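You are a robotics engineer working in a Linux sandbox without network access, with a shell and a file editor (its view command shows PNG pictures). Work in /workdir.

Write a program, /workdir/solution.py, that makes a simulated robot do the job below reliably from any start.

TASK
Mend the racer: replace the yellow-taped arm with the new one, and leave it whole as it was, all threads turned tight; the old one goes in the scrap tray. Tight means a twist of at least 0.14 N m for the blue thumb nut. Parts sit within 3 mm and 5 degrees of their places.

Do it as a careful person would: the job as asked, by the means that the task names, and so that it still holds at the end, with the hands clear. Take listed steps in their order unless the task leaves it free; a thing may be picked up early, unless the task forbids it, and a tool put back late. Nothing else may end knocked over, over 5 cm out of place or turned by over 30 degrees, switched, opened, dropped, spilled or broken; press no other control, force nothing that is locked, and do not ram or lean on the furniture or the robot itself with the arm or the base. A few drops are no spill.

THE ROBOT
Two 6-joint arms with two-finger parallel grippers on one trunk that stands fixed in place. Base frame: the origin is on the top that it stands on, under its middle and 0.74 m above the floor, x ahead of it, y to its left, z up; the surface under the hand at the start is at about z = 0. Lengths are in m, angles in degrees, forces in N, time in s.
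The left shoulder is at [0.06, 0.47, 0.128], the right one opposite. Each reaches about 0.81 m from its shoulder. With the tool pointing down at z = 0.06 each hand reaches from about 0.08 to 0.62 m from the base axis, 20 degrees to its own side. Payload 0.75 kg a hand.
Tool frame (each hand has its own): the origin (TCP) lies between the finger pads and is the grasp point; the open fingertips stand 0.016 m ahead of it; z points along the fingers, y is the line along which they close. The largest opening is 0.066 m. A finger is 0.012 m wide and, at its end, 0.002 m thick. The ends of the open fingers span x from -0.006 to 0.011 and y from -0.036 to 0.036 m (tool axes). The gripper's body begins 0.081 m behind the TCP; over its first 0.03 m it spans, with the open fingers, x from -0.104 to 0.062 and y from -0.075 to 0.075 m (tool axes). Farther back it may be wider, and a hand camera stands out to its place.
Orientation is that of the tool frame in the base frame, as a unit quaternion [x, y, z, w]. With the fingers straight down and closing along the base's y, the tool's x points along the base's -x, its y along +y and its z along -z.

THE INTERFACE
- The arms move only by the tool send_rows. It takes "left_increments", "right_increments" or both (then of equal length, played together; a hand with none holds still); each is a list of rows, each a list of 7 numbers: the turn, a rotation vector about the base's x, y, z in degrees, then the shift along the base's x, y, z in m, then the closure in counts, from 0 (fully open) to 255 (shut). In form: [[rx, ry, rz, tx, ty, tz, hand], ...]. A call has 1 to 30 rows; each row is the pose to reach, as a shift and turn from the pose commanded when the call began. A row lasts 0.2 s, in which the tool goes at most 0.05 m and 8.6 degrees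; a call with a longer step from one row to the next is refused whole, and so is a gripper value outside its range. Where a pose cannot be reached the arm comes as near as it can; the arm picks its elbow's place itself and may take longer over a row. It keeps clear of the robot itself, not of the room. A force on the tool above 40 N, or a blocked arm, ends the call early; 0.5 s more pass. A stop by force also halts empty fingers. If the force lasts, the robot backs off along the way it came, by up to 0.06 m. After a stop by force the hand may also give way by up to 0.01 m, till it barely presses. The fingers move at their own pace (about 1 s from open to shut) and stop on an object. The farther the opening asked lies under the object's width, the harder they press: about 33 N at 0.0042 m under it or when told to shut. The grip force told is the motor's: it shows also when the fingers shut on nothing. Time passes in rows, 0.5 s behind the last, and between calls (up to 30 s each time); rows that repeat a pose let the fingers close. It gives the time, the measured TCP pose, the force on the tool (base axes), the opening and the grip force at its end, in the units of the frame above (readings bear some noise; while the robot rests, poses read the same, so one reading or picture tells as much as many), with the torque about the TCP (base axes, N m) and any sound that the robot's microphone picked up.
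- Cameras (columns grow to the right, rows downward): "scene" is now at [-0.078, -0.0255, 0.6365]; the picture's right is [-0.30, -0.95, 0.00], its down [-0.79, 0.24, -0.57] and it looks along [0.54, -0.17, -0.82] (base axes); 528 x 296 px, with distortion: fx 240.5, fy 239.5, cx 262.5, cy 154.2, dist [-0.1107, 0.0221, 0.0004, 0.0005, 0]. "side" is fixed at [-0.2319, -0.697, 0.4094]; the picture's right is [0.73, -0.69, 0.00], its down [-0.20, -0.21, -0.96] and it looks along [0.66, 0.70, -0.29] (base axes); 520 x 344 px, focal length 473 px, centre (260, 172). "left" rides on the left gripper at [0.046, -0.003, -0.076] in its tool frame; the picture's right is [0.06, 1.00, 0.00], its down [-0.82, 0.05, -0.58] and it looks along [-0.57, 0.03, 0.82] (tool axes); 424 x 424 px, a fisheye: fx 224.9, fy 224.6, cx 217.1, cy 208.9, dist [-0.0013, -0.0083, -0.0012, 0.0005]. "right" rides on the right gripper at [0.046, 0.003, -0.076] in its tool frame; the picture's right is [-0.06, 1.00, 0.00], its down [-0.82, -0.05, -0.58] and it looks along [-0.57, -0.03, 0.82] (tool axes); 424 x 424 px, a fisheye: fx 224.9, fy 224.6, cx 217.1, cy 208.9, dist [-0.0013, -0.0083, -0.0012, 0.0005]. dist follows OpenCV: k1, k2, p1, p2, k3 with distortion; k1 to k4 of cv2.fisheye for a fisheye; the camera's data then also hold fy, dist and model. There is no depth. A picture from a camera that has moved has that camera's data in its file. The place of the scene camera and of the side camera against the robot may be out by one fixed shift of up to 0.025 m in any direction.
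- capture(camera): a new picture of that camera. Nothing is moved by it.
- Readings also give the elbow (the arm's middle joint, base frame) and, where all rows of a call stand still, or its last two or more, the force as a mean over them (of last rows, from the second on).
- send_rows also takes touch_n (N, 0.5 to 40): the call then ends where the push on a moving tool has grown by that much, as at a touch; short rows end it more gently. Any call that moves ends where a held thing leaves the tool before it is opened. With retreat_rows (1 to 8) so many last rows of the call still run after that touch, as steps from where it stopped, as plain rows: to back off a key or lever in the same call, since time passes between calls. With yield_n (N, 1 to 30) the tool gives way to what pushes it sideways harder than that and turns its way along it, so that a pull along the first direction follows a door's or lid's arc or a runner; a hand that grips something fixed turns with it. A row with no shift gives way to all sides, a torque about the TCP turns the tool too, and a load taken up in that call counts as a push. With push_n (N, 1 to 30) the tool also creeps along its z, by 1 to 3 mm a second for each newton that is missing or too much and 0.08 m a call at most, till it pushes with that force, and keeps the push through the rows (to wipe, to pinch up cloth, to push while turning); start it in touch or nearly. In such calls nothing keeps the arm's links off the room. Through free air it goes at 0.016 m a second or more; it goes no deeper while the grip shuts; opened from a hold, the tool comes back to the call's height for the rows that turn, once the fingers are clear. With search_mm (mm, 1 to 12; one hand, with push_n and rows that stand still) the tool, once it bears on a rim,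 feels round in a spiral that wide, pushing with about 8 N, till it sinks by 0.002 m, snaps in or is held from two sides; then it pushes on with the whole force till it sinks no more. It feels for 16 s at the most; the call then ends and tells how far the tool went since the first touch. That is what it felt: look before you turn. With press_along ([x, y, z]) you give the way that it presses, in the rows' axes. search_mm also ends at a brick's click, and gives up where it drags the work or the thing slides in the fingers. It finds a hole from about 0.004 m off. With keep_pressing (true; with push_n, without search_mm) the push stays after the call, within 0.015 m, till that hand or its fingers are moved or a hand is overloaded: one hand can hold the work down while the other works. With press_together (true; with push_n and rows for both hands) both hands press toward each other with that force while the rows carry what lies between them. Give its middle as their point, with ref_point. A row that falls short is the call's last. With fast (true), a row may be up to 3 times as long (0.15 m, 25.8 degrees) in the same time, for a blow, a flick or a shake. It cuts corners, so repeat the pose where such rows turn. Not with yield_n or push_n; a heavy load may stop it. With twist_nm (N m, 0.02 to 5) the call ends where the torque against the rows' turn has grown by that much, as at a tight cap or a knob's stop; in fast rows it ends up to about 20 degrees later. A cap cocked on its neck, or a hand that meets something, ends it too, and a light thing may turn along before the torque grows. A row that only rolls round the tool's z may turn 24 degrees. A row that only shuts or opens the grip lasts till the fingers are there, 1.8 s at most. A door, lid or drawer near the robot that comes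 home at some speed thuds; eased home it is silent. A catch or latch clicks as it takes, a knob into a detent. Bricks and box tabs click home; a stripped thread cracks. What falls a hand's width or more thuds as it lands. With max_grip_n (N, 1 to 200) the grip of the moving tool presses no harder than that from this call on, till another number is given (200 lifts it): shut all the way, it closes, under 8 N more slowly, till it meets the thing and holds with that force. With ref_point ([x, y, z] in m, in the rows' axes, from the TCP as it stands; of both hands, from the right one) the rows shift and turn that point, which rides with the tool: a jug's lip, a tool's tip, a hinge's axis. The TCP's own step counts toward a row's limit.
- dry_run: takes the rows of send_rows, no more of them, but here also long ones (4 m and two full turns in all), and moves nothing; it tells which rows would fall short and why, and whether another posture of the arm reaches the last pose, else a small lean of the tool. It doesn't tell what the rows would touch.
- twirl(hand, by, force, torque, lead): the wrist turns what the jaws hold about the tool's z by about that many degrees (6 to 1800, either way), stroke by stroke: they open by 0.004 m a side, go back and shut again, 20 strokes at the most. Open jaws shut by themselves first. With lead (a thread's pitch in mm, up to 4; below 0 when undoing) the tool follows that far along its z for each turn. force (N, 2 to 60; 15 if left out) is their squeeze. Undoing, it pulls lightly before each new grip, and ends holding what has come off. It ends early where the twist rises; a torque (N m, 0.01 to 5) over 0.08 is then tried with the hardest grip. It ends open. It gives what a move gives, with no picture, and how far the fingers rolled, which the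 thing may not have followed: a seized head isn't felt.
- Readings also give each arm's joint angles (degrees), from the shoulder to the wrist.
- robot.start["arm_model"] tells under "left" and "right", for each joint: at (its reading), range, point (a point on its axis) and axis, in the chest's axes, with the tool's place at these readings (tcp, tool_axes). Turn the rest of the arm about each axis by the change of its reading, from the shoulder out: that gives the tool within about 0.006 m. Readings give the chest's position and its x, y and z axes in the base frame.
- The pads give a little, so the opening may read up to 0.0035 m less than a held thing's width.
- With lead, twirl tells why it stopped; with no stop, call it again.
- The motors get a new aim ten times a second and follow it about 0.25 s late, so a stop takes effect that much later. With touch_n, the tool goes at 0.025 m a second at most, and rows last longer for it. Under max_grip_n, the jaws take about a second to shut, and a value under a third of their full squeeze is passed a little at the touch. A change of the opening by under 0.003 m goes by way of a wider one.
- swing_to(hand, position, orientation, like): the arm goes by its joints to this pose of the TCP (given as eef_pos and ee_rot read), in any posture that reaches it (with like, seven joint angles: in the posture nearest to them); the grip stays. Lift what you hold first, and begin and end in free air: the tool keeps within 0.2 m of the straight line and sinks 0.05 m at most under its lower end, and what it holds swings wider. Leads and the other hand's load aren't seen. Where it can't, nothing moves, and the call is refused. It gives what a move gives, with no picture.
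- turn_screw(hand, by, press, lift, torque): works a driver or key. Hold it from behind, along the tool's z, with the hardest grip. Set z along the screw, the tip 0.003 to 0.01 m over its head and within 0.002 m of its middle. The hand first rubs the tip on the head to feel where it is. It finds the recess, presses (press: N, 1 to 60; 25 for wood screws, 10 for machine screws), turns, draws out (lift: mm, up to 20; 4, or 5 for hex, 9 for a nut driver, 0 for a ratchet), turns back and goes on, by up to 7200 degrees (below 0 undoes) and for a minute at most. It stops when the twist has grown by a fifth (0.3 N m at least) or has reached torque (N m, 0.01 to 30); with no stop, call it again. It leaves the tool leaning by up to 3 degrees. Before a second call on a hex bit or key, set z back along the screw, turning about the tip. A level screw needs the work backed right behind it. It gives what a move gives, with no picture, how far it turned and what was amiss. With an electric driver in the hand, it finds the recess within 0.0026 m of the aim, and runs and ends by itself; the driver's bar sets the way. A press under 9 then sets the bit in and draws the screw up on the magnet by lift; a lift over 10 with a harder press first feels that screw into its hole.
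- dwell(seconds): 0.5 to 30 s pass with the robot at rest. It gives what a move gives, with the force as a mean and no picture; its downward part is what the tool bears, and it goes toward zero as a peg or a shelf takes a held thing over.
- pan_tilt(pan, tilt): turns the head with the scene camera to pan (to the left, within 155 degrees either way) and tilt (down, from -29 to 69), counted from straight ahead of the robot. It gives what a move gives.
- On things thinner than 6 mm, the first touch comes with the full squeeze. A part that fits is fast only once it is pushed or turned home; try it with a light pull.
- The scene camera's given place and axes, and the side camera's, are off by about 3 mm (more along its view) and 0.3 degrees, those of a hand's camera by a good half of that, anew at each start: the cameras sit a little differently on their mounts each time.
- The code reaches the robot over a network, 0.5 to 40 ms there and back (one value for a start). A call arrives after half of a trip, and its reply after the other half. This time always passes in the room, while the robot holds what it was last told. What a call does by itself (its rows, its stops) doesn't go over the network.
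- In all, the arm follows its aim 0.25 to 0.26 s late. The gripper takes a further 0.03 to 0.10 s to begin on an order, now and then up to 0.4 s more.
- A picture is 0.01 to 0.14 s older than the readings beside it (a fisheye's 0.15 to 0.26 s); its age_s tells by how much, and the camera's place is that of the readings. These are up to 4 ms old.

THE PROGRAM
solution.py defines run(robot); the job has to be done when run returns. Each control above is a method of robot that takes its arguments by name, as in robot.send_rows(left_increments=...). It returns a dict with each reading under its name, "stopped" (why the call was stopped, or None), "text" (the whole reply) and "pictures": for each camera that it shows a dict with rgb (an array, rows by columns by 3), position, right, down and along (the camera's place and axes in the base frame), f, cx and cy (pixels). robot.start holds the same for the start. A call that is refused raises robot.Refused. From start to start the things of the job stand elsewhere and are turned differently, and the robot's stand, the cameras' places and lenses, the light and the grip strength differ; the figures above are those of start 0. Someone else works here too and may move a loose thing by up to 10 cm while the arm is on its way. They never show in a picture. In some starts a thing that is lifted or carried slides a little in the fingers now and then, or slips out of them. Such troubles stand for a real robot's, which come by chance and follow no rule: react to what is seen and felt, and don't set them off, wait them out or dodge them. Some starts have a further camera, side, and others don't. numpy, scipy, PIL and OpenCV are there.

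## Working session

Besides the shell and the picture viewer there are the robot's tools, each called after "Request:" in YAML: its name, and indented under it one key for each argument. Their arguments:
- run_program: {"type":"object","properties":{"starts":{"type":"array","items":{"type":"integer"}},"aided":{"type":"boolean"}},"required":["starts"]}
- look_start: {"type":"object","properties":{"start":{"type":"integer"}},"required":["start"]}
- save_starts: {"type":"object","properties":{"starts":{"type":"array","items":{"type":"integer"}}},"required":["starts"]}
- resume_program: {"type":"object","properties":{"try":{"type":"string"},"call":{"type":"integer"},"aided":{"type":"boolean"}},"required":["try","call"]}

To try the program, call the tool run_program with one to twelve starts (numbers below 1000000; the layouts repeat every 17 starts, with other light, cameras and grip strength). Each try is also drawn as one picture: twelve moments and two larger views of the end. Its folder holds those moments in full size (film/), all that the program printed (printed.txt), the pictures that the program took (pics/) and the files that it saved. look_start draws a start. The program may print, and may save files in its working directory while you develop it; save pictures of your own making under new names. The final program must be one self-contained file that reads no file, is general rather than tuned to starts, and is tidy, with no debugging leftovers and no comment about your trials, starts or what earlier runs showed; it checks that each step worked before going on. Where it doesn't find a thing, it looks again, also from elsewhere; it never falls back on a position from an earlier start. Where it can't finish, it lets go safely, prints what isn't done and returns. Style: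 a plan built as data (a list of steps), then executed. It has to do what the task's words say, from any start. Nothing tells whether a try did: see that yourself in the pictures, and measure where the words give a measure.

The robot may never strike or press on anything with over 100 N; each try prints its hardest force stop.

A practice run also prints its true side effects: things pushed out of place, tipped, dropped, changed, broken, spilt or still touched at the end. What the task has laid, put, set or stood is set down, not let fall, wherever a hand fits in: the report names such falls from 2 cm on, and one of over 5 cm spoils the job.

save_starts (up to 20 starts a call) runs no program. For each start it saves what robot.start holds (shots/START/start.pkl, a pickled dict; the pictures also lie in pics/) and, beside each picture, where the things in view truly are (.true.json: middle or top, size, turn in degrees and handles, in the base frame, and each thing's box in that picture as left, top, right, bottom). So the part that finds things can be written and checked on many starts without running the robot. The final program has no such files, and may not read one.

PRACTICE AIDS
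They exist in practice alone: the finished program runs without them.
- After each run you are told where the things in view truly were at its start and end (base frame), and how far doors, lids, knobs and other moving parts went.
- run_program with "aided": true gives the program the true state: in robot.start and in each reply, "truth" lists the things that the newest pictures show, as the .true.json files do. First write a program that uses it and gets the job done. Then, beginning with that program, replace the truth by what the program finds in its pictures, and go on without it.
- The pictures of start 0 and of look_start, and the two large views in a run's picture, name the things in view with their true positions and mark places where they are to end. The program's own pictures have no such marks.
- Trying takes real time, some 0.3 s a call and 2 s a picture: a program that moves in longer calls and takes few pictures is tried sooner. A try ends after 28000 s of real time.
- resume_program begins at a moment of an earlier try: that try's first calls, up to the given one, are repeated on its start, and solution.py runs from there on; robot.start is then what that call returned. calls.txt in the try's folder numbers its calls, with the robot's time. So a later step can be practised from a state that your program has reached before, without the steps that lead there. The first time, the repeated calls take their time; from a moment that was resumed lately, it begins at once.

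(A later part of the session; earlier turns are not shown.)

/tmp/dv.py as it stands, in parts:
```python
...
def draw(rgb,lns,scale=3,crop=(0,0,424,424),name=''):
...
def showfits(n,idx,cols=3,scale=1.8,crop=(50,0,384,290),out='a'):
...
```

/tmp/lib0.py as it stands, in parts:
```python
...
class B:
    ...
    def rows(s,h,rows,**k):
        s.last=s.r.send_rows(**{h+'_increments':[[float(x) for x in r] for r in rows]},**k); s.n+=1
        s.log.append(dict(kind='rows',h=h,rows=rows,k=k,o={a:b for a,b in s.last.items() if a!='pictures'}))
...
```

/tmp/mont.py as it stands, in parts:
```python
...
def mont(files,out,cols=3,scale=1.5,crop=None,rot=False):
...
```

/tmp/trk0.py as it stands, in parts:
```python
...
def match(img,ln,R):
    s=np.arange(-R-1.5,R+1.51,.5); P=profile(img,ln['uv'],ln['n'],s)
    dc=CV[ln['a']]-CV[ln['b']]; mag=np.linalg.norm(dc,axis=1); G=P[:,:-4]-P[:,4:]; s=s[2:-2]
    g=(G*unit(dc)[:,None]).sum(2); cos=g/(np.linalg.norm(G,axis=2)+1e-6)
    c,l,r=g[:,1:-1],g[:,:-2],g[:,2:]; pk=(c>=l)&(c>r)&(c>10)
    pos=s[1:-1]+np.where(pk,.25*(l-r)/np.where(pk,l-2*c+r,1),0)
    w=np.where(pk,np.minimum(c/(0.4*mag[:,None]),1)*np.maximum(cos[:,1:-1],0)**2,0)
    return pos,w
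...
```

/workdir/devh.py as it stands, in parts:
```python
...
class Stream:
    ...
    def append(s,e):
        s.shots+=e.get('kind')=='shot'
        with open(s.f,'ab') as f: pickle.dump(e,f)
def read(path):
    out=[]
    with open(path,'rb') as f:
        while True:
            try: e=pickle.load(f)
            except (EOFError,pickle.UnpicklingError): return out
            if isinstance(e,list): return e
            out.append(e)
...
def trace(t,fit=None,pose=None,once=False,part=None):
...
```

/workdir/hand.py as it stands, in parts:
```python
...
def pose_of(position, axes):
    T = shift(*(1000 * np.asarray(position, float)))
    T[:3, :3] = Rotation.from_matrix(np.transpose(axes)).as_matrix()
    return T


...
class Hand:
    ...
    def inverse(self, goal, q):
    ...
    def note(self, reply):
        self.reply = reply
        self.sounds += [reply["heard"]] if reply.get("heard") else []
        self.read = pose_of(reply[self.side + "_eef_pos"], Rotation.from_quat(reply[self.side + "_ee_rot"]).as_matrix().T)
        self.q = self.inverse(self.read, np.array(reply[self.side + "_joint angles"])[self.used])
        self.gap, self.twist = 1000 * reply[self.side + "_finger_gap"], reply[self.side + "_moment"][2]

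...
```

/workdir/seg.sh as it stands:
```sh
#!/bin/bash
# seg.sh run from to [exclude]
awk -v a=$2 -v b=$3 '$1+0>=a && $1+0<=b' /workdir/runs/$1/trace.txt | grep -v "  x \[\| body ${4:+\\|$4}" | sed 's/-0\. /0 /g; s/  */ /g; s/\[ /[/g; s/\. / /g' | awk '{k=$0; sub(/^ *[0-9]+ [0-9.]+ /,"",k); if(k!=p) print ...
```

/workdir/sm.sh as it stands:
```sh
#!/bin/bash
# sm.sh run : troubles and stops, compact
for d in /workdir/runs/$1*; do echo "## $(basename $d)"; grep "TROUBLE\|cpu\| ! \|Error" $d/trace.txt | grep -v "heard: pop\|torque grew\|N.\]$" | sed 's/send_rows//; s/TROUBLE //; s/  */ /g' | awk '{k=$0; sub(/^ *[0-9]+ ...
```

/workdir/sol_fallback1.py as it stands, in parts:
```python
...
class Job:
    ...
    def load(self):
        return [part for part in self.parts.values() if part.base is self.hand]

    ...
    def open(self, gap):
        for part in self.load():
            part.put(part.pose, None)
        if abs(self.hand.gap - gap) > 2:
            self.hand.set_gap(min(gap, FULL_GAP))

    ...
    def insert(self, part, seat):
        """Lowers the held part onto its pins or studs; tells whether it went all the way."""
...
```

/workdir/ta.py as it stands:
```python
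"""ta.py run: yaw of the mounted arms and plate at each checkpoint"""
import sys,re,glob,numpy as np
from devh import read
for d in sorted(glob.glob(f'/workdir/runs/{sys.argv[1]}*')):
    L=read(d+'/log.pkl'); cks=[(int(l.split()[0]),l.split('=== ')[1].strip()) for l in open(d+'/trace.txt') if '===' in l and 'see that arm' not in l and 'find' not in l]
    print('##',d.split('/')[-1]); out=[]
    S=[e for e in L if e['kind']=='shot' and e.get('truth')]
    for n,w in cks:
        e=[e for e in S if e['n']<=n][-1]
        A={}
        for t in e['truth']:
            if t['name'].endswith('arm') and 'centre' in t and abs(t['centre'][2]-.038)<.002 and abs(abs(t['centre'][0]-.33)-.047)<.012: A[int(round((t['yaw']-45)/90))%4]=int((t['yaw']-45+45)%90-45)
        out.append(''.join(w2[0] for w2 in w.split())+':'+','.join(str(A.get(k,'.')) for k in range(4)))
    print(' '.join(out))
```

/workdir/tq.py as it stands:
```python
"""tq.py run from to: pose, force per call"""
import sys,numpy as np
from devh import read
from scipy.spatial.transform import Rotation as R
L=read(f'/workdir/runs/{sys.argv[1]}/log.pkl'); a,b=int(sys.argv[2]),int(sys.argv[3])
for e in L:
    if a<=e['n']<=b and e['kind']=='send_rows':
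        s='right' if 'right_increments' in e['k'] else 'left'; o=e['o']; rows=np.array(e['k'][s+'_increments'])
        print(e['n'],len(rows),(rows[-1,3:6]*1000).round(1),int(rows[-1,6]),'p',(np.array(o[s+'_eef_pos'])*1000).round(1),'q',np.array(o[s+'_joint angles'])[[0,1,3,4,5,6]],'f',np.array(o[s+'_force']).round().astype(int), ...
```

```bash
cd /workdir && ./sm.sh 033 && python3 ta.py 033 | sed 's/.*potcp/potcp/' | cut -c1-200; W=150 ./seg.sh 033_start10 225 311 | head -70
```

```text
## 033_start1
549 turn the front nut tight: the fingers did not close on the front nut
696 ! ['heard: snap']
707 cpu 69
## 033_start10
47 take off the canopy: the canopy has slid in the fingers
265 put in the new arm: the new arm has slid in the fingers x6
311 cpu 76
## 033_start13
335 set the front nut on its stud: the front nut is not where it was
685 ! ['heard: snap']
696 cpu 87
## 033_start15
672 ! ['heard: snap']
683 cpu 73
## 033_start2
290 put on the clamp plate: the plate is not where it was
693 ! ['heard: snap']
704 cpu 78
## 033_start4
749 ! ['heard: snap']
760 cpu 92
## 033_start8
295 ! ["left hand out of reach, approached as far as the arm can: row 2 (row 2: the arm would meet the robot's bod
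295 put in the new arm: the arm fell short
526 set the rear nut on its stud: the rear nut is not where it was
763 ! ['heard: snap']
774 cpu 129
## 033_start9
203 ! ['stopped in row 5 (right hand): the held thing left the tool; the commanded pose is now the measured one']
203 take off the rear nut: a move was stopped: stopped in row 5 (right hand): the held thing left the tool; the co
552 ! ['stopped in row 4 (right hand): the held thing left the tool; the commanded pose is now the measured one']
561 run the front nut on loosely: the fingers did not close on the front nut
762 ! ['stopped in row 1 (right hand): the held thing left the tool; the commanded pose is now the measured one']
762 run the front nut down: the fingers did not close on the front nut
946 ! ['heard: snap']
958 cpu 107
## 033_start1
potcp:0,0,0,0 stfnois:0,1,0,-1 rtfnol:1,0,0,0 strnois:1,0,0,-1 rtrnd:1,0,2,2 rtfnd:2,0,2,2 ttfnt:1,0,2,1 ttrnt:1,0,2,1 sttcpssr:1,0,2,1 potc:1,1,2,2 ttha:1,1,2,2
## 033_start10
totc:0,0,0,0 totfn:0,0,0,0 totrn:1,0,0,0 totcp:1,0,0,0 lttaitst:1,0,.,0
## 033_start13
potcp:0,0,0,0 stfnois:0,1,0,0 rtfnol:1,0,0,0 strnois:0,0,0,0 rtrnd:3,0,1,4 rtfnd:2,-1,1,4 ttfnt:1,-1,0,3 ttrnt:1,-1,0,3 sttcpssr:1,-1,0,3 potc:1,-1,0,3 ttha:1,-1,0,3
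## 033_start15
potcp:0,1,0,0 stfnois:0,1,1,0 rtfnol:0,0,0,0 strnois:0,1,0,-1 rtrnd:2,1,1,3 rtfnd:2,0,1,2 ttfnt:1,0,0,1 ttrnt:1,0,0,1 sttcpssr:1,0,0,1 potc:1,0,0,1 ttha:1,0,0,1
## 033_start2
potcp:0,0,0,0 stfnois:-1,0,1,0 rtfnol:0,0,1,0 strnois:0,0,0,0 rtrnd:1,0,2,4 rtfnd:1,0,2,4 ttfnt:1,-1,2,3 ttrnt:1,-1,2,3 sttcpssr:1,-1,2,3 potc:1,-1,2,3 ttha:1,-1,2,3
## 033_start4
potcp:0,1,-1,0 stfnois:0,1,-1,-1 rtfnol:1,0,-1,0 strnois:1,0,-1,0 rtrnd:2,0,-1,2 rtfnd:2,0,0,1 ttfnt:1,0,-1,0 ttrnt:1,0,-1,0 sttcpssr:1,0,-1,0 potc:1,0,-1,0 ttha:1,0,-1,0
## 033_start8
potcp:0,0,0,1 stfnois:0,1,0,0 rtfnol:1,0,0,1 strnois:1,0,0,0 rtrnd:0,1,1,1 rtfnd:1,0,1,2 ttfnt:0,0,0,1 ttrnt:0,0,0,1 sttcpssr:0,0,0,1 potc:0,0,0,1 ttha:0,0,0,1
## 033_start9
potcp:0,0,0,-1 stfnois:0,1,0,-1 rtfnol:-1,-2,0,1 strnois:-1,-2,1,0 rtrnd:2,-1,1,3 rtfnd:2,-1,1,3 ttfnt:1,-2,0,2 ttrnt:1,-2,0,2 sttcpssr:1,-2,0,2 potc:1,-2,0,2 ttha:1,-2,0,2
 225 383.7 old arm 0.90/142 by [-0.2 0.2 0.2] [0 0 0.2] err [0.2 0.3 -0.6] y-0 t0/0
 229 389.1 old arm 0.78/129 by [0 0.7 0.7] [0 -0.1 0.1] err [0 -0.6 0.6] y-0 t0/0
 233 396.6 old arm 0.89/179 by [0 0 -0.3] [0 0.1 -0.1] err [-0.8 0.2 0.2] y0 t0/0
 233 396.6 tray 0.88/142 by [1.8 2.9 -2.6] [0.3 -0.2 -0.2] err [-0.7 0.6 1 ] y-1 t2/0
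 242 408.4 old arm 0.86/147 by [-2.1 3.4 -0.2] [0.1 -0.5 2.2] err [0.6 -0.5 -1.3] y-0 t13/13
 243 409.8 === lay the taped arm in the scrap tray
 243 409.8 take new arm right False [439 -367 58 9 -7 12.] [266 -152 56 14 3 -160.]
 248 420.9 new arm 0.93/169 by [0.7 0.5 -0.6] [0.2 -0.2 0 ] err [0.4 -0.5 0 ] y-0 t20/19
 250 422.9 new arm 0.91/211 by [0.4 0.2 -0.3] [-0.3 -0.1 -0.3] err [0.8 -0.1 -0.4] y-0 t20/19
 254 428.4 new arm 0.89/221 by [0.3 -0.8 0.4] [-0.6 -0.1 0.5] err [0 -0.8 -0.2] y0 t20/20
 259 441.4 new arm 0.77/154 by [0.2 -0.1 -0.1] [0 -0.3 -0.1] err [0.6 0.4 -1.3] y-0 t0/0
 259 441.4 miss [[1.2, -1.0, 16.7], [1.2, -1.0, 16.7]] f [-0.9, -1.9, -1.9]
 259 441.4 beside [0.07 -3.07] askew 0.0
 261 443.5 new arm 0.72/148 by [0.1 0.1 0.1] [0.3 0 -0.1] err [-0.1 -0.8 -1.4] y-0 t0/1
 261 443.5 hold 0.72/148 by [0.1 0.1 0.1] [0.3 0 -0.1] err [-0.1 -0.8 -1.4] y-0 t0/1
 261 443.5 miss [[-0.5, -0.2, 8.1], [-0.5, -0.2, 8.0]] f [1.2, 0.9, -0.4]
 261 443.5 beside [-0.92 -0.9 ] askew 0.0
 263 447.9 new arm 0.72/144 by [0 0 -0.1] [0 0 -0.] err [0 -0.8 -1 ] y-0 t0/0
 263 447.9 hold 0.72/146 by [0 0 0.] [0 -0.1 0 ] err [0 -0.8 -1 ] y-0 t0/0
 263 447.9 miss [[0.7, 0.8, 8.8], [0.6, 0.8, 8.7]] f [1.2, 0.8, -0.3]
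 263 447.9 beside [0.18 -0.04] askew 0.0
 265 452.4 new arm 0.59/118 by [-0.1 0.3 0 ] [0.3 0 0 ] err [-0.1 -1.3 -1.2] y-0 t0/1
 265 452.4 hold 0.72/133 by [-6.5 -2.9 -12.8] [-3.3 4.4 0.7] err [-2.8 -2.4 -7.6] y0 t6/1
 265 452.4 TROUBLE put in the new arm: the new arm has slid in the fingers
 266 457.4 take new arm right False [266 -150 91 13 0 -160.] [266 -151 61 20 5 -160.]
 268 459.3 new arm 0.67/123 by [1.5 -1.4 0.7] [-0.2 -0.2 -0.9] err [-1.1 0 -7.1] y-1 t0/5
 268 459.3 hold 0.83/155 by [5.5 1.8 13.4] [3 -4.5 -0.6] err [0.6 1.1 -0.8] y-0 t5/5
 268 459.3 TROUBLE put in the new arm: the new arm has slid in the fingers
 269 463.4 take new arm right False [267 -152 111 20 5 -160.] [266 -152 58 13 1 -161.]
 271 465.1 new arm 0.75/150 by [-0.1 0 0 ] [0 0.1 0 ] err [0.4 -0.2 -1.2] y1 t0/1
 271 465.1 miss [[2.3, -1.8, 15.7], [2.3, -1.7, 15.8]] f [1.3, 0.6, -1.1]
 271 465.1 beside [1.21 -3.65] askew 0.1
 273 467.0 new arm 0.74/145 by [0.1 0 0 ] [0.2 0 -0.1] err [0.5 -0.3 -1 ] y-0 t0/0
 273 467.0 hold 0.74/148 by [0.1 0 0.1] [0.2 0 -0.1] err [0.5 -0.3 -1 ] y-0 t0/0
 273 467.0 miss [[-0.7, 0.4, 8.6], [-0.7, 0.4, 8.6]] f [1.2, 0.2, -2.0]
 273 467.0 beside [-1.16 -0.4 ] askew 0.0
 275 471.7 new arm 0.73/144 by [0.1 -0.1 0 ] [0.1 0 -0.1] err [0.2 0.2 -1.5] y0 t1/0
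 275 471.7 hold 0.72/145 by [0.1 0 0.1] [0.1 -0.1 -0.1] err [0.2 0.2 -1.6] y0 t1/0
 275 471.7 miss [[-0.0, 2.1, 9.4], [-0.0, 2.1, 9.3]] f [-0.5, -0.4, -1.0]
 275 471.7 beside [-0.55 1.16] askew 0.0
 277 476.0 new arm 0.74/146 by [-0.1 0 -0.1] [-0.1 0 0.1] err [0.1 -0.3 -0.8] y0 t1/1
 277 476.0 hold 0.74/146 by [-0.1 0 -0.1] [-0.1 0 0.1] err [0.1 -0.3 -0.8] y0 t1/1
 277 476.0 miss [[0.9, 0.5, 9.9], [0.9, 0.5, 9.8]] f [-0.1, 0.4, 0.4]
 277 476.0 beside [0.32 -0.51] askew 0.0
 279 479.9 new arm 0.75/146 by [0 0 -0.] [0 0 0.] err [0.2 -0.6 -0.8] y0 t1/0
 279 479.9 miss [[1.0, 1.3, 10.1], [1.0, 1.2, 10.0]] f [0.5, -0.6, -1.1]
 279 479.9 beside [0.4 0.19] askew 0.1
 281 481.9 new arm 0.61/125 by [0.3 0.5 1 ] [0.8 -0.3 -0.2] err [0 0 -1.] y-0 t0/1
 281 481.9 hold 0.73/134 by [-6 -2.8 -12.2] [-2.9 4.1 0.5] err [-2.7 -1.2 -7.7] y0 t6/1
 281 481.9 TROUBLE put in the new arm: the new arm has slid in the fingers
 282 487.2 take new arm right False [266 -151 90 13 0 -160.] [267 -152 62 20 4 -160.]
 284 488.6 new arm 0.64/119 by [1.8 -1.5 1 ] [-0.1 -0.6 -1 ] err [-1.9 -0.5 -7.7] y-1 t1/5
 284 488.6 hold 0.82/157 by [5.7 1.7 13.9] [3.1 -4.7 -0.7] err [-0.1 0.6 -1 ] y-0 t6/5
 284 488.6 TROUBLE put in the new arm: the new arm has slid in the fingers
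 285 493.1 take new arm right False [265 -152 111 20 5 -160.] [266 -152 58 12 1 -160.]
 287 494.6 new arm 0.75/149 by [-0.1 0 0 ] [0 0.1 0 ] err [-0.1 0 -1.1] y0 t0/1
 287 494.6 hold 0.76/152 by [-0.1 0 0 ] [0 0.1 0 ] err [-0.1 0 -1.1] y0 t0/1
 287 494.6 miss [[0.7, -1.2, 16.1], [0.7, -1.3, 16.2]] f [-0.4, -0.1, -1.1]
 287 494.6 beside [-0.45 -3.22] askew 0.0
 289 499.2 new arm 0.73/148 by [0.1 0 0.1] [0.3 0 -0.1] err [0 -0.5 -0.6] y-0 t0/0
 289 499.2 hold 0.74/150 by [0.1 0.1 0.1] [0.3 0 -0.1] err [0 -0.4 -0.6] y-0 t0/0
 289 499.2 miss [[0.8, 1.3, 7.9], [0.8, 1.3, 7.9]] f [0.8, 1.0, -1.4]
 289 499.2 beside [0.41 0.58] askew 0.0
 291 503.4 new arm 0.74/150 by [0 0 0.] [0 0 0.] err [-0.1 -1.1 -0.6] y-0 t0/1
 291 503.4 hold 0.74/151 by [0 0 0.] [0 -0.1 0 ] err [-0.1 -1.1 -0.6] y-0 t0/1
 291 503.4 miss [[0.7, 0.6, 7.9], [0.7, 0.6, 8.0]] f [1.8, 1.2, -0.8]
 291 503.4 beside [0.3 -0.11] askew 0.0
 293 508.1 new arm 0.62/128 by [0.1 0.1 0.1] [0.2 0 -0.1] err [-0.4 -0.2 -1.5] y-1 t1/1
 293 508.1 hold 0.74/137 by [-7.2 -3.3 -13.7] [-3.7 4.9 0.7] err [-3.5 -1.5 -8.5] y0 t7/1
 293 508.1 TROUBLE put in the new arm: the new arm has slid in the fingers
```

```bash
cd /workdir && cat dv.py | head -40; python3 -c "
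from dv import *
showfits('033_start10',['263','265'],2,2)
"
```

```text
from devh import read
import pickle,glob,sys,cv2,numpy as np
from mont import mont
def run(n): return sorted(glob.glob(f'/workdir/runs/{n:03d}_*'))[0]
def shots(n,cam=None):
    return [e for e in read(run(n)+'/log.pkl') if e['kind']=='shot' and (cam is None or e['cam']==cam)]
def show(n,idx,cols=3,scale=1.5,crop=None,out='a'):
    S=shots(n); ims=[]
    for i in idx:
        im=np.ascontiguousarray(S[i]['pic']['rgb'][...,::-1])
        if crop: im=im[crop[1]:crop[3],crop[0]:crop[2]]
        im=cv2.resize(im,None,fx=scale,fy=scale,interpolation=cv2.INTER_CUBIC)
        cv2.putText(im,f"{i} {S[i]['tag']}",(4,16),0,0.55,(255,0,255),1); ims.append(im)
    mont(ims,f'/workdir/v/{out}.png',cols,1)
from geo import *
np.set_printoptions(precision=2,suppress=True,linewidth=180)
def Tread(o,h='right'):
    T=shift(*np.array(o[h+'_eef_pos'])*1000);T[:3,:3]=Rotation.from_quat(o[h+'_ee_rot']).as_matrix();return T
def Tcam(p):
    T=shift(*np.array(p['position'])*1000);T[:3,:3]=Rotation.from_matrix(np.c_[p['right'],p['down'],p['along']]).as_matrix();return T
def starts():
    import os
    return {int(k):pickle.load(open(f'/workdir/shots/{k}/start.pkl','rb')) for k in sorted(os.listdir('/workdir/shots'),key=int)}
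def draw(rgb,lns,scale=3,crop=(0,0,424,424),name=''):
    im=cv2.resize(np.ascontiguousarray(np.clip(rgb,0,255).astype(np.uint8)[...,::-1]),None,fx=scale,fy=scale,interpolation=cv2.INTER_CUBIC)
    for ln in lns:
        for k,uv in enumerate(ln['uv']):
            good='sc' not in ln or ln['sc'][k]>.2
            cv2.circle(im,tuple(np.round(((uv+.5)*scale-.5)*8).astype(int)),7,(0,255,255) if good else (255,0,255),-1,cv2.LINE_AA,3)
    im=im[int(crop[1]*scale):int(crop[3]*scale),int(crop[0]*scale):int(crop[2]*scale)].copy()
    cv2.putText(im,name,(4,16),0,0.55,(255,0,255),1)
    return im
def showfits(n,idx,cols=3,scale=1.8,crop=(50,0,384,290),out='a'):
    d=run(n) if isinstance(n,int) else sorted(glob.glob(f'/workdir/runs/*{n}'))[-1]
    S=[e for e in read(d+'/log.pkl') if e['kind']=='shot']; F=read(d+'/fits.pkl'); ims=[]
    for i in idx:
        if isinstance(i,str): i=[k for k,s in enumerate(S) if int(s['tag'][1:])>=int(i)][0]
        i%=len(S); f=[x for x in F if x['idx']==i]
        ims.append(draw(S[i]['pic']['rgb'],f[-3:],scale,crop if S[i]['cam']!='scene' else (0,0,528,296),f"{i} {S[i]['tag']} "+' '.join(f"{x['share']:.2f}/{x['count']:.0f}" for x in f[-3:])))
    mont(ims,f'/workdir/v/{out}.png',cols,1)
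```

View /workdir/v/a.png

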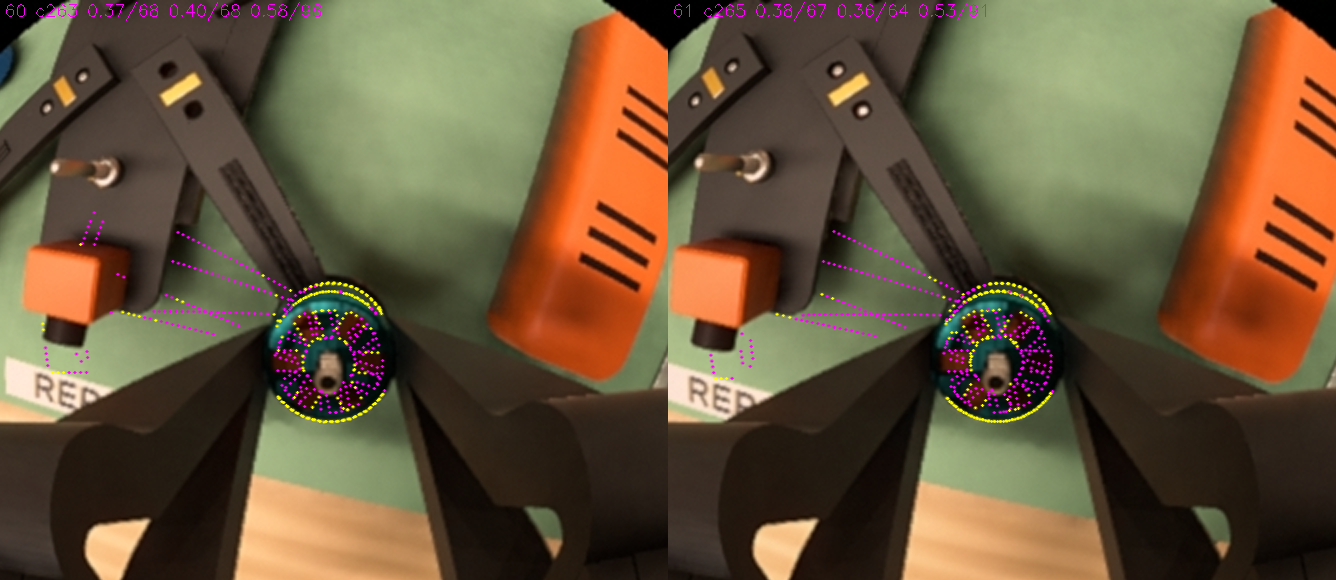

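```bash
cd /workdir && python3 - <<'E'
from dv import *
d='/workdir/runs/033_start10'
S=[e for e in read(d+'/log.pkl') if e['kind']=='shot']; F=read(d+'/fits.pkl')
ims=[]
for i in (60,61):
    f=[x for x in F if x['idx']==i and x['n']==13]
    print([(round(x['share'],2),int(x['count'])) for x in f])
    b=max(f[1:],key=lambda x:x['share']*x['count'])
    for x in ([f[0],b] if i==61 else [f[0]]):
        ims.append(draw(S[i]['pic']['rgb'],[x],3,(90,10,270,230),f"{x['share']:.2f}"))
mont(ims,'/workdir/v/a.png',3,1)
E
```

```text
[(np.float64(0.72), 143), (np.float64(0.73), 143), (np.float64(0.64), 122), (np.float64(0.72), 143), (np.float64(0.41), 71), (np.float64(0.47), 83), (np.float64(0.7), 142), (np.float64(0.47), 83), (np.float64(0.72), 144), (np.float64(0.42), 75), (np.float64(0.27), 48), (np.float64(0.72), 143), (np.float64(0.72), 143), (np.float64(0.73), 143), (np.float64(0.34), 66), (np.float64(0.46), 92), (np.float64(0.71), 142), (np.float64(0.66), 128), (np.float64(0.72), 145), (np.float64(0.33), 63), (np.float64(0.7), 142), (np.float64(0.36), 85), (np.float64(0.37), 85), (np.float64(0.22), 51), (np.float64(0.32), 68), (np.float64(0.41), 82), (np.float64(0.73), 143), (np.float64(0.44), 82), (np.float64(0.39), 73), (np.float64(0.37), 67), (np.float64(0.4), 68), (np.float64(0.58), 97)]
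[(np.float64(0.59), 118), (np.float64(0.6), 120), (np.float64(0.72), 131), (np.float64(0.6), 118), (np.float64(0.48), 85), (np.float64(0.35), 63), (np.float64(0.59), 123), (np.float64(0.71), 129), (np.float64(0.59), 119), (np.float64(0.46), 84), (np.float64(0.24), 43), (np.float64(0.58), 118), (np.float64(0.72), 132), (np.float64(0.58), 118), (np.float64(0.31), 62), (np.float64(0.39), 81), (np.float64(0.61), 122), (np.float64(0.72), 131), (np.float64(0.6), 121), (np.float64(0.32), 61), (np.float64(0.6), 122), (np.float64(0.34), 77), (np.float64(0.33), 76), (np.float64(0.19), 46), (np.float64(0.32), 72), (np.float64(0.4), 79), (np.float64(0.6), 120), (np.float64(0.43), 81), (np.float64(0.36), 65), (np.float64(0.38), 67), (np.float64(0.36), 64), (np.float64(0.53), 90)]
```

View /workdir/v/a.png

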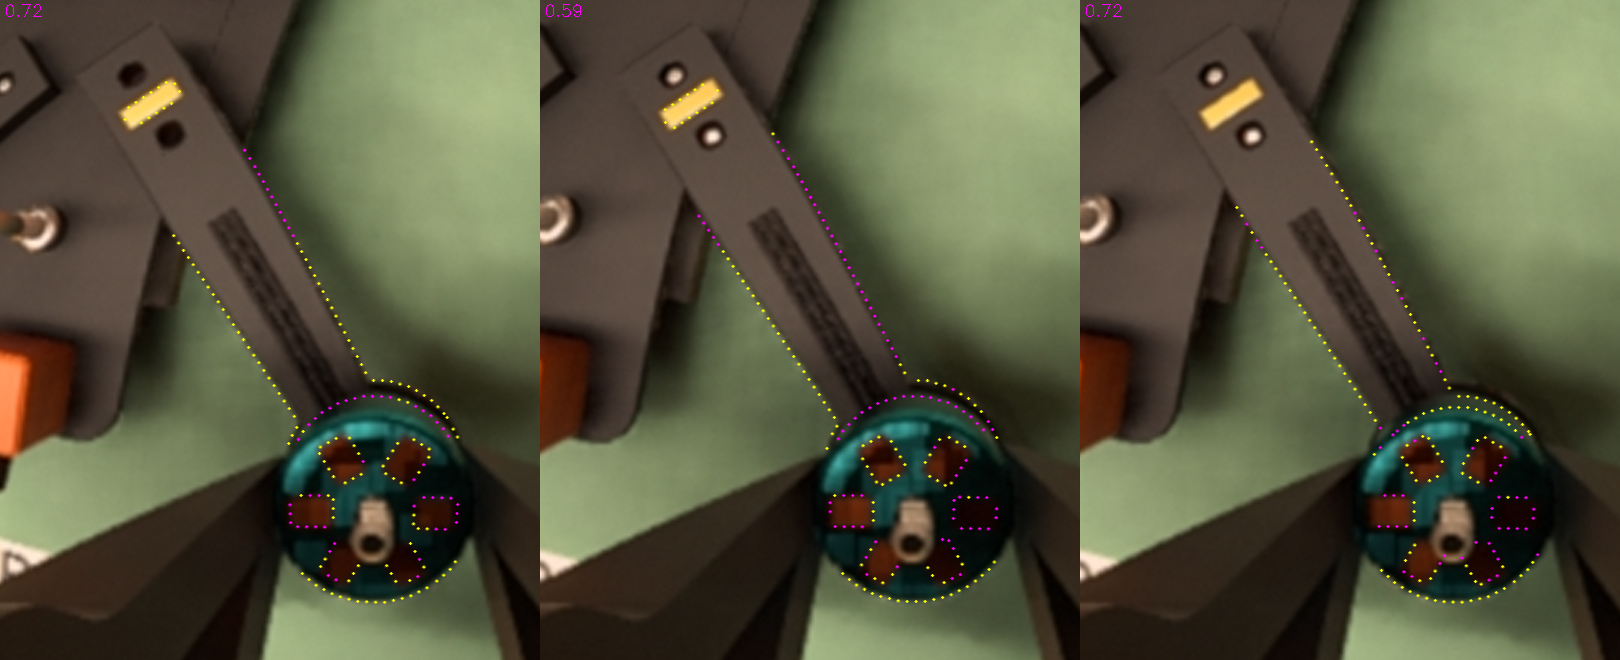

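```bash
cd /workdir && python3 - <<'E'
import re,glob,numpy as np
for d in sorted(glob.glob('/workdir/runs/0[23]*')):
    if int(d.split('/')[-1][:3])<28: continue
    try: L=open(d+'/trace.txt').read().split('\n')
    except: continue
    P=[re.match(r'\s*(\d+)\s+\S+ (.*?) (\d\.\d\d)/(\d+) by \[(.*?)\] \[(.*?)\] err \[(.*?)\] y(\S+) t(\d+)/(\d+)',l) for l in L]
    for a,b in zip(P,P[1:]):
        if a and b and b[2]=='hold':
            sa,ca,sb,cb=float(a[3]),int(a[4]),float(b[3]),int(b[4])
            if sb>sa+.1 and sb*cb>1.25*sa*ca:
                e=lambda m:np.linalg.norm(np.array(m[7].split(),float)).round(1)
                print(d.split('/')[-1],a[1],a[2],f'{sa}/{ca} -> {sb}/{cb} x{cb/max(ca,1):.2f} err {e(a)} t{a[9]}/{a[10]} -> {e(b)} t{b[9]}')
E
```

```text
029_start10 172 rear nut 0.68/14 -> 0.88/17 x1.21 err 0.7 t0/0 -> 3.0 t15
029_start10 177 rear nut 0.57/17 -> 1.0/31 x1.82 err 4.2 t0/14 -> 0.9 t11
029_start14 468 rear nut 0.27/5 -> 0.94/18 x3.60 err 0.8 t1/4 -> 7.1 t13
029_start14 517 rear nut 0.65/18 -> 1.0/31 x1.72 err 7.1 t1/34 -> 3.9 t19
029_start7 208 rear nut 0.61/18 -> 1.0/31 x1.72 err 3.0 t8/3 -> 1.2 t30
029_start7 561 rear nut 0.69/15 -> 0.96/25 x1.67 err 1.9 t1/61 -> 1.7 t18
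029_start7 585 rear nut 0.51/17 -> 0.7/24 x1.41 err 6.0 t1/70 -> 2.5 t37
029_start8 308 new arm 0.62/154 -> 0.88/222 x1.44 err 7.9 t10/13 -> 4.1 t14
031_start6 253 new arm 0.68/138 -> 0.8/150 x1.09 err 2.0 t0/1 -> 9.0 t5
031_start6 256 new arm 0.65/121 -> 0.83/156 x1.29 err 7.3 t0/5 -> 1.4 t5
033_start10 265 new arm 0.59/118 -> 0.72/133 x1.13 err 1.8 t0/1 -> 8.4 t6
033_start10 268 new arm 0.67/123 -> 0.83/155 x1.26 err 7.2 t0/5 -> 1.5 t5
033_start10 281 new arm 0.61/125 -> 0.73/134 x1.07 err 1.0 t0/1 -> 8.2 t6
033_start10 284 new arm 0.64/119 -> 0.82/157 x1.32 err 7.9 t1/5 -> 1.2 t6
033_start10 293 new arm 0.62/128 -> 0.74/137 x1.07 err 1.6 t1/1 -> 9.3 t7
033_start10 296 new arm 0.63/116 -> 0.8/152 x1.31 err 8.1 t0/6 -> 1.1 t6
```

```bash
cd /workdir && W=125 ./seg.sh 033_start9 535 575 | head -40; echo; W=125 ./seg.sh 033_start9 748 775;  echo; W=125 ./seg.sh 033_start1 530 560
```

```text
 537 809.4 front nut 0.86/47 by [-0.1 0.1 1.5] [0 0 0.] err [0.6 0.4 0.6] y0 t0/0
 537 809.4 height 5.59 model 4.09
 537 809.4 regrip [-0.33 -3.13 -0.06]
 542 821.1 stroke 319 gap 20.7 mz 0.02 True
 545 825.7 front nut 0.84/46 by [-0.1 0 1.2] [0 0 -0.] err [0.4 0.2 1.7] y0 t0/0
 545 825.7 height 5.29 model 4.09
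 545 825.7 regrip [1.17 -1.4 1.19]
 552 835.8 ! send_rows ['stopped in row 4 (right hand): the held thing left the tool; the commanded pose is now the measured 
 552 835.8 stroke 63 gap 0.0 mz -0.04 False
 555 838.5 front nut 0.65/28 by [0 0 1.6] [0 0 0.] err [0.5 0.4 2.6] y0 t0/0
 555 838.5 height 6.11 model 4.55
 555 838.5 regrip [-6.85 2.62 -6.16]
 561 847.1 TROUBLE run the front nut on loosely: the fingers did not close on the front nut

 756 1167.1 front nut 0.75/43 by [0 0 1.5] [0 0 0.] err [0.9 0 4 ] y0 t0/0
 756 1167.1 height 3.27 model 1.76
 756 1167.1 regrip [0.03 1.44 -13.33]
 762 1176.3 ! send_rows ['stopped in row 1 (right hand): the held thing left the tool; the commanded pose is now the measured
 762 1176.3 TROUBLE run the front nut down: the fingers did not close on the front nut

 543 865.3 front nut 0.45/27 by [0 0 1.1] [0 0 -0.] err [1.1 0 1 ] y0 t1/0
 543 865.3 height -0.01 model -0.01
 543 865.3 regrip [-1.02 0.26 -13.3 ]
 549 873.7 TROUBLE turn the front nut tight: the fingers did not close on the front nut
```

```bash
cd /workdir && grep " height \|=== " runs/033_start9/trace.txt | awk '/===/{print ""; printf "%s %s %s %s %s: ",$4,$5,$6,$7,$8; next}{printf "%s/%s ",$4,$6}' | grep "/"; python3 tq.py 033_start1 541 550 | sed 's/  */ /g';  python3 tq.py 033_start9 555 562 | sed 's/  */ /g'; python3 tq.py 033_start9 756 763 | sed 's/  */ /g'; python3 -c "
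from dv import *
showfits('033_start9',['537','545','555','756'],4,2.5,(140,100,290,250))
"
```

```text
take off the canopy : 0.05/0.00 0.62/0.73 1.44/1.39 2.20/2.13 2.76/2.87 3.39/3.53 4.16/4.17 3.36/4.87 
take off the front nut: 0.48/0.00 0.95/0.95 1.80/1.66 2.10/2.44 2.69/2.98 3.46/3.54 3.94/4.21 4.67/4.79 
set the front nut on: 5.20/4.80 5.59/4.09 5.29/4.09 6.11/4.55 5.36/4.80 5.19/4.09 5.41/3.93 4.66/3.96 3.72/3.60 3.86/2.95 
set the rear nut on: 6.15/4.80 5.12/4.09 3.35/3.89 2.30/2.91 1.19/1.89 0.48/0.83 -0.17/-0.06 
run the rear nut down: 3.27/1.76 2.20/2.52 2.76/2.35 1.76/2.53 2.05/2.11 1.92/2.07 
run the front nut down: 2.17/2.17 2.17/2.17 
turn the front nut tight: -4.51/-0.20 -4.52/0.00 
541 3 [0. 0. 0.] 146 p [ 289.3 -126.2 73.6] q [57.6 16.4 98.4 -2.9 65.5 16.4] f [ 0 -1 -1] gap 27.7
542 5 [0. 0. 0.] 146 p [ 289.4 -123. 73.4] q [ 57.4 16.4 98.4 -2. 64.8 -32.4] f [1 0 0] gap 27.7
544 5 [ 0.1 1.5 -12.2] 146 p [ 290.2 -123. 66.6] q [ 57.4 17. 99. -2.2 63.5 -31.8] f [-1 -4 7] gap 28.3
545 4 [-0.7 0.3 -1.6] 146 p [ 290.5 -122. 66.6] q [ 57.4 17.5 98.3 -2.2 64.3 -31.6] f [-2 -3 11] gap 28.4
546 4 [-1. -0.4 -2.9] 146 p [ 290.5 -121.5 66.5] q [ 57.5 17.2 98.6 -2.3 63.6 -31.9] f [-2 -3 12] gap 28.1
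547 4 [-0.9 -0.5 -2.4] 146 p [ 290.4 -121.3 66.5] q [ 57.5 17.3 98.6 -2.2 63.6 -31.8] f [-1 -3 14] gap 28.0
548 4 [-0.9 -0.6 -2.4] 146 p [ 290.4 -121.2 66.4] q [ 57.5 17.3 98.6 -2.2 63.6 -31.7] f [-1 -2 15] gap 28.0
549 1 [0. 0. 0.] 255 p [ 286.3 -118.5 66.9] q [ 58.1 17.1 98.7 -2. 63.4 -31.6] f [-2 -1 13] gap 2.5
550 1 [0. 0. 0.] 206 p [ 290.5 -118.9 66.7] q [ 57.7 17.3 98.5 -2.2 63.2 -31.7] f [ 0 -1 13] gap 12.7
556 4 [-8.6 3.7 -6.4] 146 p [ 288. -122.5 68.9] q [ 55.6 15.8 100.4 2.6 61.8 -160.8] f [ 0 -3 8] gap 27.7
557 4 [-1.4 0.1 -1.4] 146 p [ 288. -122.3 68.8] q [ 55.6 15.7 100.5 2.6 61.6 -160.7] f [ 0 -3 12] gap 27.8
558 4 [-1.5 0. -1.6] 146 p [ 287.9 -122.2 68.8] q [ 55.7 15.7 100.5 2.4 61.5 -160.6] f [ 0 -4 12] gap 27.7
559 4 [-1.7 0.1 -1.6] 146 p [ 287.8 -122.5 68.7] q [ 55.9 15.4 101. 2. 60.9 -160.4] f [ 2 -2 14] gap 27.7
560 4 [-2.5 -0.3 -2.3] 146 p [ 287.6 -122.4 68.7] q [ 55.9 15.4 100.9 2.1 60.9 -160.3] f [ 3 -3 13] gap 27.5
561 1 [0. 0. 0.] 255 p [ 286.6 -120.6 68.8] q [ 56.2 15.5 100.8 1.9 60.8 -160.3] f [ 3 -1 13] gap 0.2
562 1 [0. 0. 0.] 215 p [ 284.8 -118.5 69.1] q [ 56.4 15.5 100.8 2.3 60.6 -160.3] f [ 3 0 13] gap 10.1
757 5 [ -0.5 -0.1 -12.2] 146 p [ 281.1 -125.6 61.5] q [ 56.4 16.1 101.5 2. 61.6 -159.9] f [-1 -1 0] gap 28.2
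758 4 [0.2 0.6 0. ] 146 p [ 280.9 -125.1 61.1] q [ 56.4 16. 101.7 2.1 61.1 -160.2] f [-1 -1 -1] gap 28.2
759 4 [0.7 0.9 0.2] 146 p [ 284. -120.6 64.3] q [ 56.4 16. 101. 2.2 60.8 -159.7] f [1 1 0] gap 28.2
760 4 [-0.7 -1. -1.2] 146 p [ 282. -125.1 60.1] q [ 56.5 16. 101.9 1.9 60.7 -160.1] f [-1 -2 -2] gap 28.2
761 4 [0.2 0.9 0.7] 146 p [ 283.6 -119.4 65.2] q [ 56.5 16. 100.9 2.4 60.7 -160.1] f [2 1 0] gap 28.2
762 1 [0. 0. 0.] 255 p [ 284.6 -119.6 66.3] q [ 56.5 15.9 100.8 1.9 60.8 -159.9] f [-1 0 -1] gap 1.3
763 1 [0. 0. 0.] 211 p [ 284.8 -120. 66.3] q [ 56.5 15.9 100.8 1.8 60.8 -159.9] f [ 0 -1 0] gap 11.2
```

View /workdir/v/a.png

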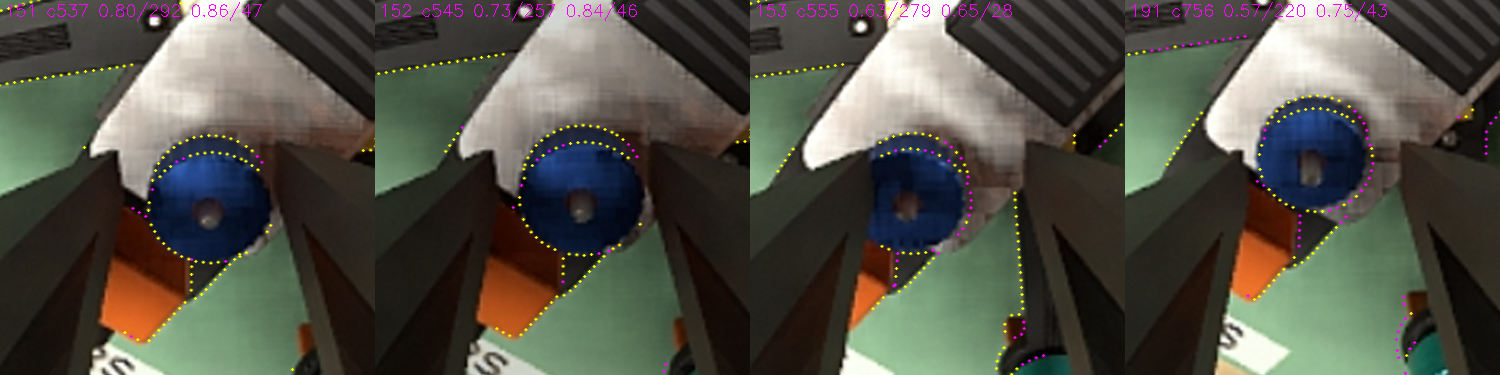

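```bash
cd /workdir && cat > t17.py <<'E'
"""joint data of the moves in the logs"""
import sys,glob,pickle,numpy as np
from devh import read
from hand import *
np.set_printoptions(precision=2,suppress=True,linewidth=200)
def extract(d):
    L=read(d+'/log.pkl'); ck=sorted(glob.glob(d+'/ck_*.pkl'))[0]; job=pickle.loads(pickle.load(open(ck,'rb'))[0])
    H={h.side:h for h in job.hands}; aim={}; q={}; out=[]
    for e in L:
        if e['kind']=='swing_to':
            s=e['k']['hand']; aim[s]=pose_of(e['k']['position'],Rotation.from_quat(e['k']['orientation']).as_matrix().T); H[s].note(e['o']); q[s]=H[s].q
        if e['kind']!='send_rows': continue
        s='right' if 'right_increments' in e['k'] else 'left'; h=H[s]; rows=np.array(e['k'][s+'_increments']); h.note(e['o'])
        def ap(r):
            T=aim[s].copy(); T[:3,:3]=Rotation.from_rotvec(r[:3],degrees=True).as_matrix()@T[:3,:3]; T[:3,3]+=1000*r[3:6]; return T
        if e['o']['stopped'] or 'out of reach' in e['o']['text']:
            aim[s]=h.read; q[s]=h.q; out.append(dict(n=e['n'],side=s,kind='stop')); continue
        A=[h.inverse(ap(r),h.q) for r in rows[-2:]]
        kind='grip' if len(rows)==1 else 'roll' if abs(rows[:,3:6]).max()<1e-7 else 'move'
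        out.append(dict(n=e['n'],side=s,kind=kind,rows=len(rows),q0=q[s],q=h.q,lead=A[0],aim=A[-1],f=np.array(e['o'][s+'_force']),gap=h.gap,shut=rows[-1,6]==255))
        aim[s]=ap(rows[-1]); q[s]=h.q
    return out
if __name__=='__main__':
    D={d.split('/')[-1]:extract(d) for d in sorted(glob.glob('/workdir/runs/03[13]*'))}
    pickle.dump(D,open('moves.pkl','wb'))
    for k,M in D.items():
        M=[m for m in M if m['kind']=='move' and m['rows']<=5 and np.linalg.norm(m['f'])<6]
        o=[]
        for j in range(6):
            w=np.array([np.sign(m['lead'][j]-m['aim'][j]) for m in M]); y=np.array([m['lead'][j]-m['q'][j] for m in M]); ok=np.array([abs(m['q'][j]-m['q0'][j])>.15 for m in M])
            c=np.linalg.lstsq(np.c_[np.ones(len(w)),w][ok],y[ok],rcond=None)[0]; o.append(f'{c[0]:5.2f} {c[1]:4.2f} {np.std(y[ok]-c[0]-c[1]*w[ok]):.2f}')
        print(f'{k:12s}',len(M),' | '.join(o))
E
python3 t17.py; grep -h "heard" runs/033_start9/trace.txt runs/033_start1/trace.txt | sed 's/  */ /g' | cut -c1-80
```

```text
031_start0   179  0.15 0.30 0.25 | -0.99 0.62 0.37 |  0.18 0.75 1.03 | -0.08 0.42 0.75 | -0.69 0.64 1.21 |  0.39 0.35 0.60
031_start11  170  0.03 0.30 0.25 | -1.11 0.68 0.62 |  0.77 0.54 1.58 | -0.10 0.22 0.64 | -1.12 0.74 1.60 |  0.53 0.22 0.65
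031_start12  175  0.08 0.26 0.36 | -1.04 0.67 0.41 |  0.41 0.61 1.17 | -0.29 0.27 0.65 | -0.76 0.51 1.23 |  0.70 0.32 0.89
031_start14  208  0.08 0.22 0.37 | -1.15 0.84 0.58 |  0.64 0.51 1.39 | -0.14 0.47 0.99 | -0.93 0.32 1.20 | -0.37 0.51 0.91
031_start16  160 -0.25 0.29 0.25 | -1.21 0.81 0.55 |  0.60 0.46 1.53 |  0.35 0.12 0.61 | -0.85 0.48 1.49 | -0.66 0.19 0.74
031_start3   163  0.13 0.52 0.38 | -1.05 0.70 0.36 |  0.53 0.30 1.20 | -0.36 0.34 0.74 | -0.88 0.41 1.33 |  0.57 0.25 0.88
031_start6   182  0.15 0.44 0.29 | -0.91 0.67 0.38 |  0.33 0.50 1.13 | -0.20 0.40 0.65 | -0.78 0.52 1.22 |  0.39 0.26 0.61
031_start7   170  0.16 0.24 0.24 | -1.25 0.86 0.62 |  0.88 0.44 1.70 | -0.59 0.28 0.75 | -1.01 0.52 1.63 |  1.01 0.13 0.96
033_start1   147  0.06 0.32 0.30 | -0.67 0.60 0.47 | -0.21 0.51 0.56 | -0.19 0.30 0.57 | -0.24 0.39 0.66 |  0.36 0.35 0.69
033_start10  60 -0.07 0.21 0.10 | -1.10 0.68 0.35 | -0.47 0.43 0.25 |  0.00 0.08 0.13 | -0.05 0.12 0.17 | -0.04 0.15 0.15
033_start13  141  0.19 0.37 0.26 | -1.11 0.80 0.49 |  0.05 0.65 1.12 | -0.29 0.27 0.55 | -0.49 0.47 1.08 |  0.41 0.41 0.76
033_start15  132  0.16 0.32 0.25 | -1.04 0.84 0.54 | -0.05 0.65 1.24 | -0.29 0.25 0.54 | -0.38 0.44 1.16 |  0.49 0.48 0.73
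033_start2   161  0.17 0.24 0.21 | -0.91 0.69 0.42 | -0.26 0.67 0.88 | -0.29 0.24 0.55 | -0.39 0.44 0.94 |  0.56 0.42 0.71
033_start4   185  0.15 0.33 0.24 | -0.91 0.73 0.42 | -0.16 0.64 1.18 | -0.16 0.27 0.51 | -0.46 0.44 1.24 |  0.30 0.26 0.56
033_start8   146  0.05 0.37 0.27 | -0.77 0.54 0.37 | -0.31 0.37 0.38 | -0.10 0.24 0.41 | -0.15 0.22 0.42 |  0.22 0.39 0.68
033_start9   278 -0.08 0.36 0.41 | -0.75 0.78 0.82 |  1.06 0.77 1.11 |  0.01 0.56 0.83 | -1.63 0.95 1.31 |  0.23 0.47 0.87
 65 124.2 ! send_rows ['heard: pop']
 946 1394.1 ! send_rows ['heard: snap']
 45 82.3 ! send_rows ['heard: pop']
 696 1049.1 ! send_rows ['heard: snap']
```

```bash
cd /workdir && python3 - <<'E'
import pickle,numpy as np
np.set_printoptions(precision=1,suppress=True,linewidth=200)
D=pickle.load(open('moves.pkl','rb'))
for k in ('031_start7','033_start9'):
    M=D[k]; acc=[]; print(k)
    def flush(n):
        if acc: print(' ',acc[0][0],'-',acc[-1][0],np.mean([a[1] for a in acc],0)); acc.clear()
    for m in M:
        if m['kind']=='stop': flush(0); print(m['n'],'stop')
        elif m['kind']=='move':
            acc.append((m['n'],m['aim']-m['q']))
            if len(acc)>=(50 if m['n']<400 else 20): flush(0)
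    flush(0)
E
grep -h "stopped in" runs/031_start7/trace.txt | cut -c1-260; python3 - <<'E'
import sys; sys.path.insert(0,'/workdir')
from devh import read
L=read('/workdir/runs/031_start7/log.pkl')
e=[e for e in L if e['kind']=='send_rows' and e['o']['stopped']][0]
print(e['o']['text'][:1500]); print(e['o'].keys())
E
```

```text
031_start7
  3 - 152 [ 0.  -1.  -0.6  0.  -0.  -0. ]
  158 - 256 [ 0.  -1.1 -0.5 -0.  -0.   0. ]
  259 - 356 [-0.  -1.  -0.5  0.  -0.1 -0. ]
  358 - 413 [-0.  -1.1 -0.5  0.   0.   0. ]
420 stop
  422 - 456 [-0.1 -0.   0.4 -0.1 -0.7  0.9]
  458 - 512 [ 0.3 -0.7  0.3 -0.9 -0.4  1.3]
  513 - 522 [ 0.4 -0.9  0.7 -1.1 -0.5  1.5]
524 stop
  526 - 612 [ 0.4 -1.2  2.1 -1.3 -2.9  2.1]
  613 - 679 [ 0.5 -2.1  3.3 -1.4 -3.7  2.1]
  680 - 722 [ 0.3 -1.4  2.9 -1.  -3.9  2. ]
  724 - 760 [ 0.  -2.   3.5  0.2 -4.4  1.1]
033_start9
  3 - 140 [-0.  -0.9 -0.6  0.  -0.   0. ]
  142 - 202 [-0.  -1.1 -0.6  0.  -0.   0. ]
203 stop
  205 - 285 [-0.3 -1.   1.9  0.4 -2.7 -0.3]
  286 - 367 [-0.2 -0.2  0.9  0.  -1.9 -0. ]
  369 - 407 [-0.5  0.1  1.   0.4 -2.5 -0.5]
  408 - 443 [-0.1 -1.2  2.2 -0.1 -4.  -0.1]
  445 - 480 [-0.5 -1.2  1.7  0.8 -2.7 -0.6]
  483 - 522 [-0.7 -0.6  1.   1.2 -2.1 -1.1]
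  523 - 550 [-0.   0.2 -0.  -0.4 -0.4  0.3]
552 stop
  556 - 588 [ 0.6 -0.4  1.2 -1.1 -1.5  1.1]
  589 - 624 [ 0.4 -0.8  0.8 -1.4 -1.2  1.3]
626 stop
  628 - 664 [-0.2 -0.8  0.4  0.6 -0.4  0.3]
  666 - 709 [-0.  -1.3  1.3 -0.3 -1.9  0.8]
  710 - 738 [ 0.3 -1.7  2.1 -1.1 -3.   1.5]
740 stop
  742 - 761 [-0.  -0.9  1.3  0.6 -2.6  0.4]
762 stop
  764 - 780 [ 0.3 -0.4  0.3 -0.1 -0.5  0.1]
782 stop
  786 - 788 [ 0.2 -0.1 -0.1 -0.3 -0.   1. ]
790 stop
  794 - 794 [ 0.4 -0.2 -0.1 -0.5 -0.4  1.6]
796 stop
  800 - 800 [ 0.1 -0.2 -0.  -0.2 -0.2  1.5]
802 stop
807 stop
  809 - 868 [-0.3 -1.4  1.8  0.9 -2.7 -0. ]
  877 - 930 [-0.2 -1.6  2.1  0.2 -3.3  0.3]
  932 - 957 [ 0.1 -1.8  2.2 -0.5 -3.2  1. ]
 420  699.5 ! send_rows ['stopped in row 3 (right hand): the torque grew by the amount asked; the commanded pose is now the measured one']
 524  871.5 ! send_rows ['stopped in row 12 (right hand): the torque grew by the amount asked; the commanded pose is now the measured one']
time_s: 699.5
left_eef_pos: [0.2503, 0.3881, 0.2498]
left_ee_rot: [-0.018, 0.999, -0.037, -0.018]
left_force: [0.6, 0.8, -0.4]
left_moment: [-0.01, 0.07, 0.0]
left_finger_gap: 0.0412
left_grip_force: 0.1
left_joint angles: [18.8, -28.4, 0.0, 112.9, 4.8, 96.0, 21.2]
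left_elbow: [-0.0274, 0.4982, 0.4215]
right_eef_pos: [0.2849, -0.0167, 0.0603]
right_ee_rot: [0.999, 0.016, 0.04, 0.005]
right_force: [0.5, 0.5, -0.2]
right_moment: [0.04, 0.09, -0.15]
right_finger_gap: 0.0201
right_grip_force: 24.5
right_joint angles: [65.4, 33.1, 0.0, 73.9, -4.7, 71.6, -115.1]
right_elbow: [0.1484, -0.2774, 0.3473]
right joints allow a turn about the tool's z of: [290.0, -60.0]
chest position: [0.0001, 0.0001, 0.128]
chest axes: [[1.0, 0.0, 0.0], [0.0, 1.0, 0.0], [0.0, 0.0, 1.0]]
head pan, tilt: [11.6, 65.5]
stopped in row 3 (right hand): the torque grew by the amount asked; the commanded pose is now the measured one
dict_keys(['stopped', 'text', 'time_s', 'left_eef_pos', 'left_ee_rot', 'left_force', 'left_moment', 'left_finger_gap', 'left_grip_force', 'left_joint angles', 'left_elbow', 'right_eef_pos', 'right_ee_rot', 'right_force', 'right_moment', 'right_finger_gap', 'right_grip_force', 'right_joint angles', 'right_elbow', "right joints allow a turn about the tool's z of", 'chest position', 'chest axes', 'head pan, tilt', 'stopped in row 3 (right hand)', 'truth'])
```

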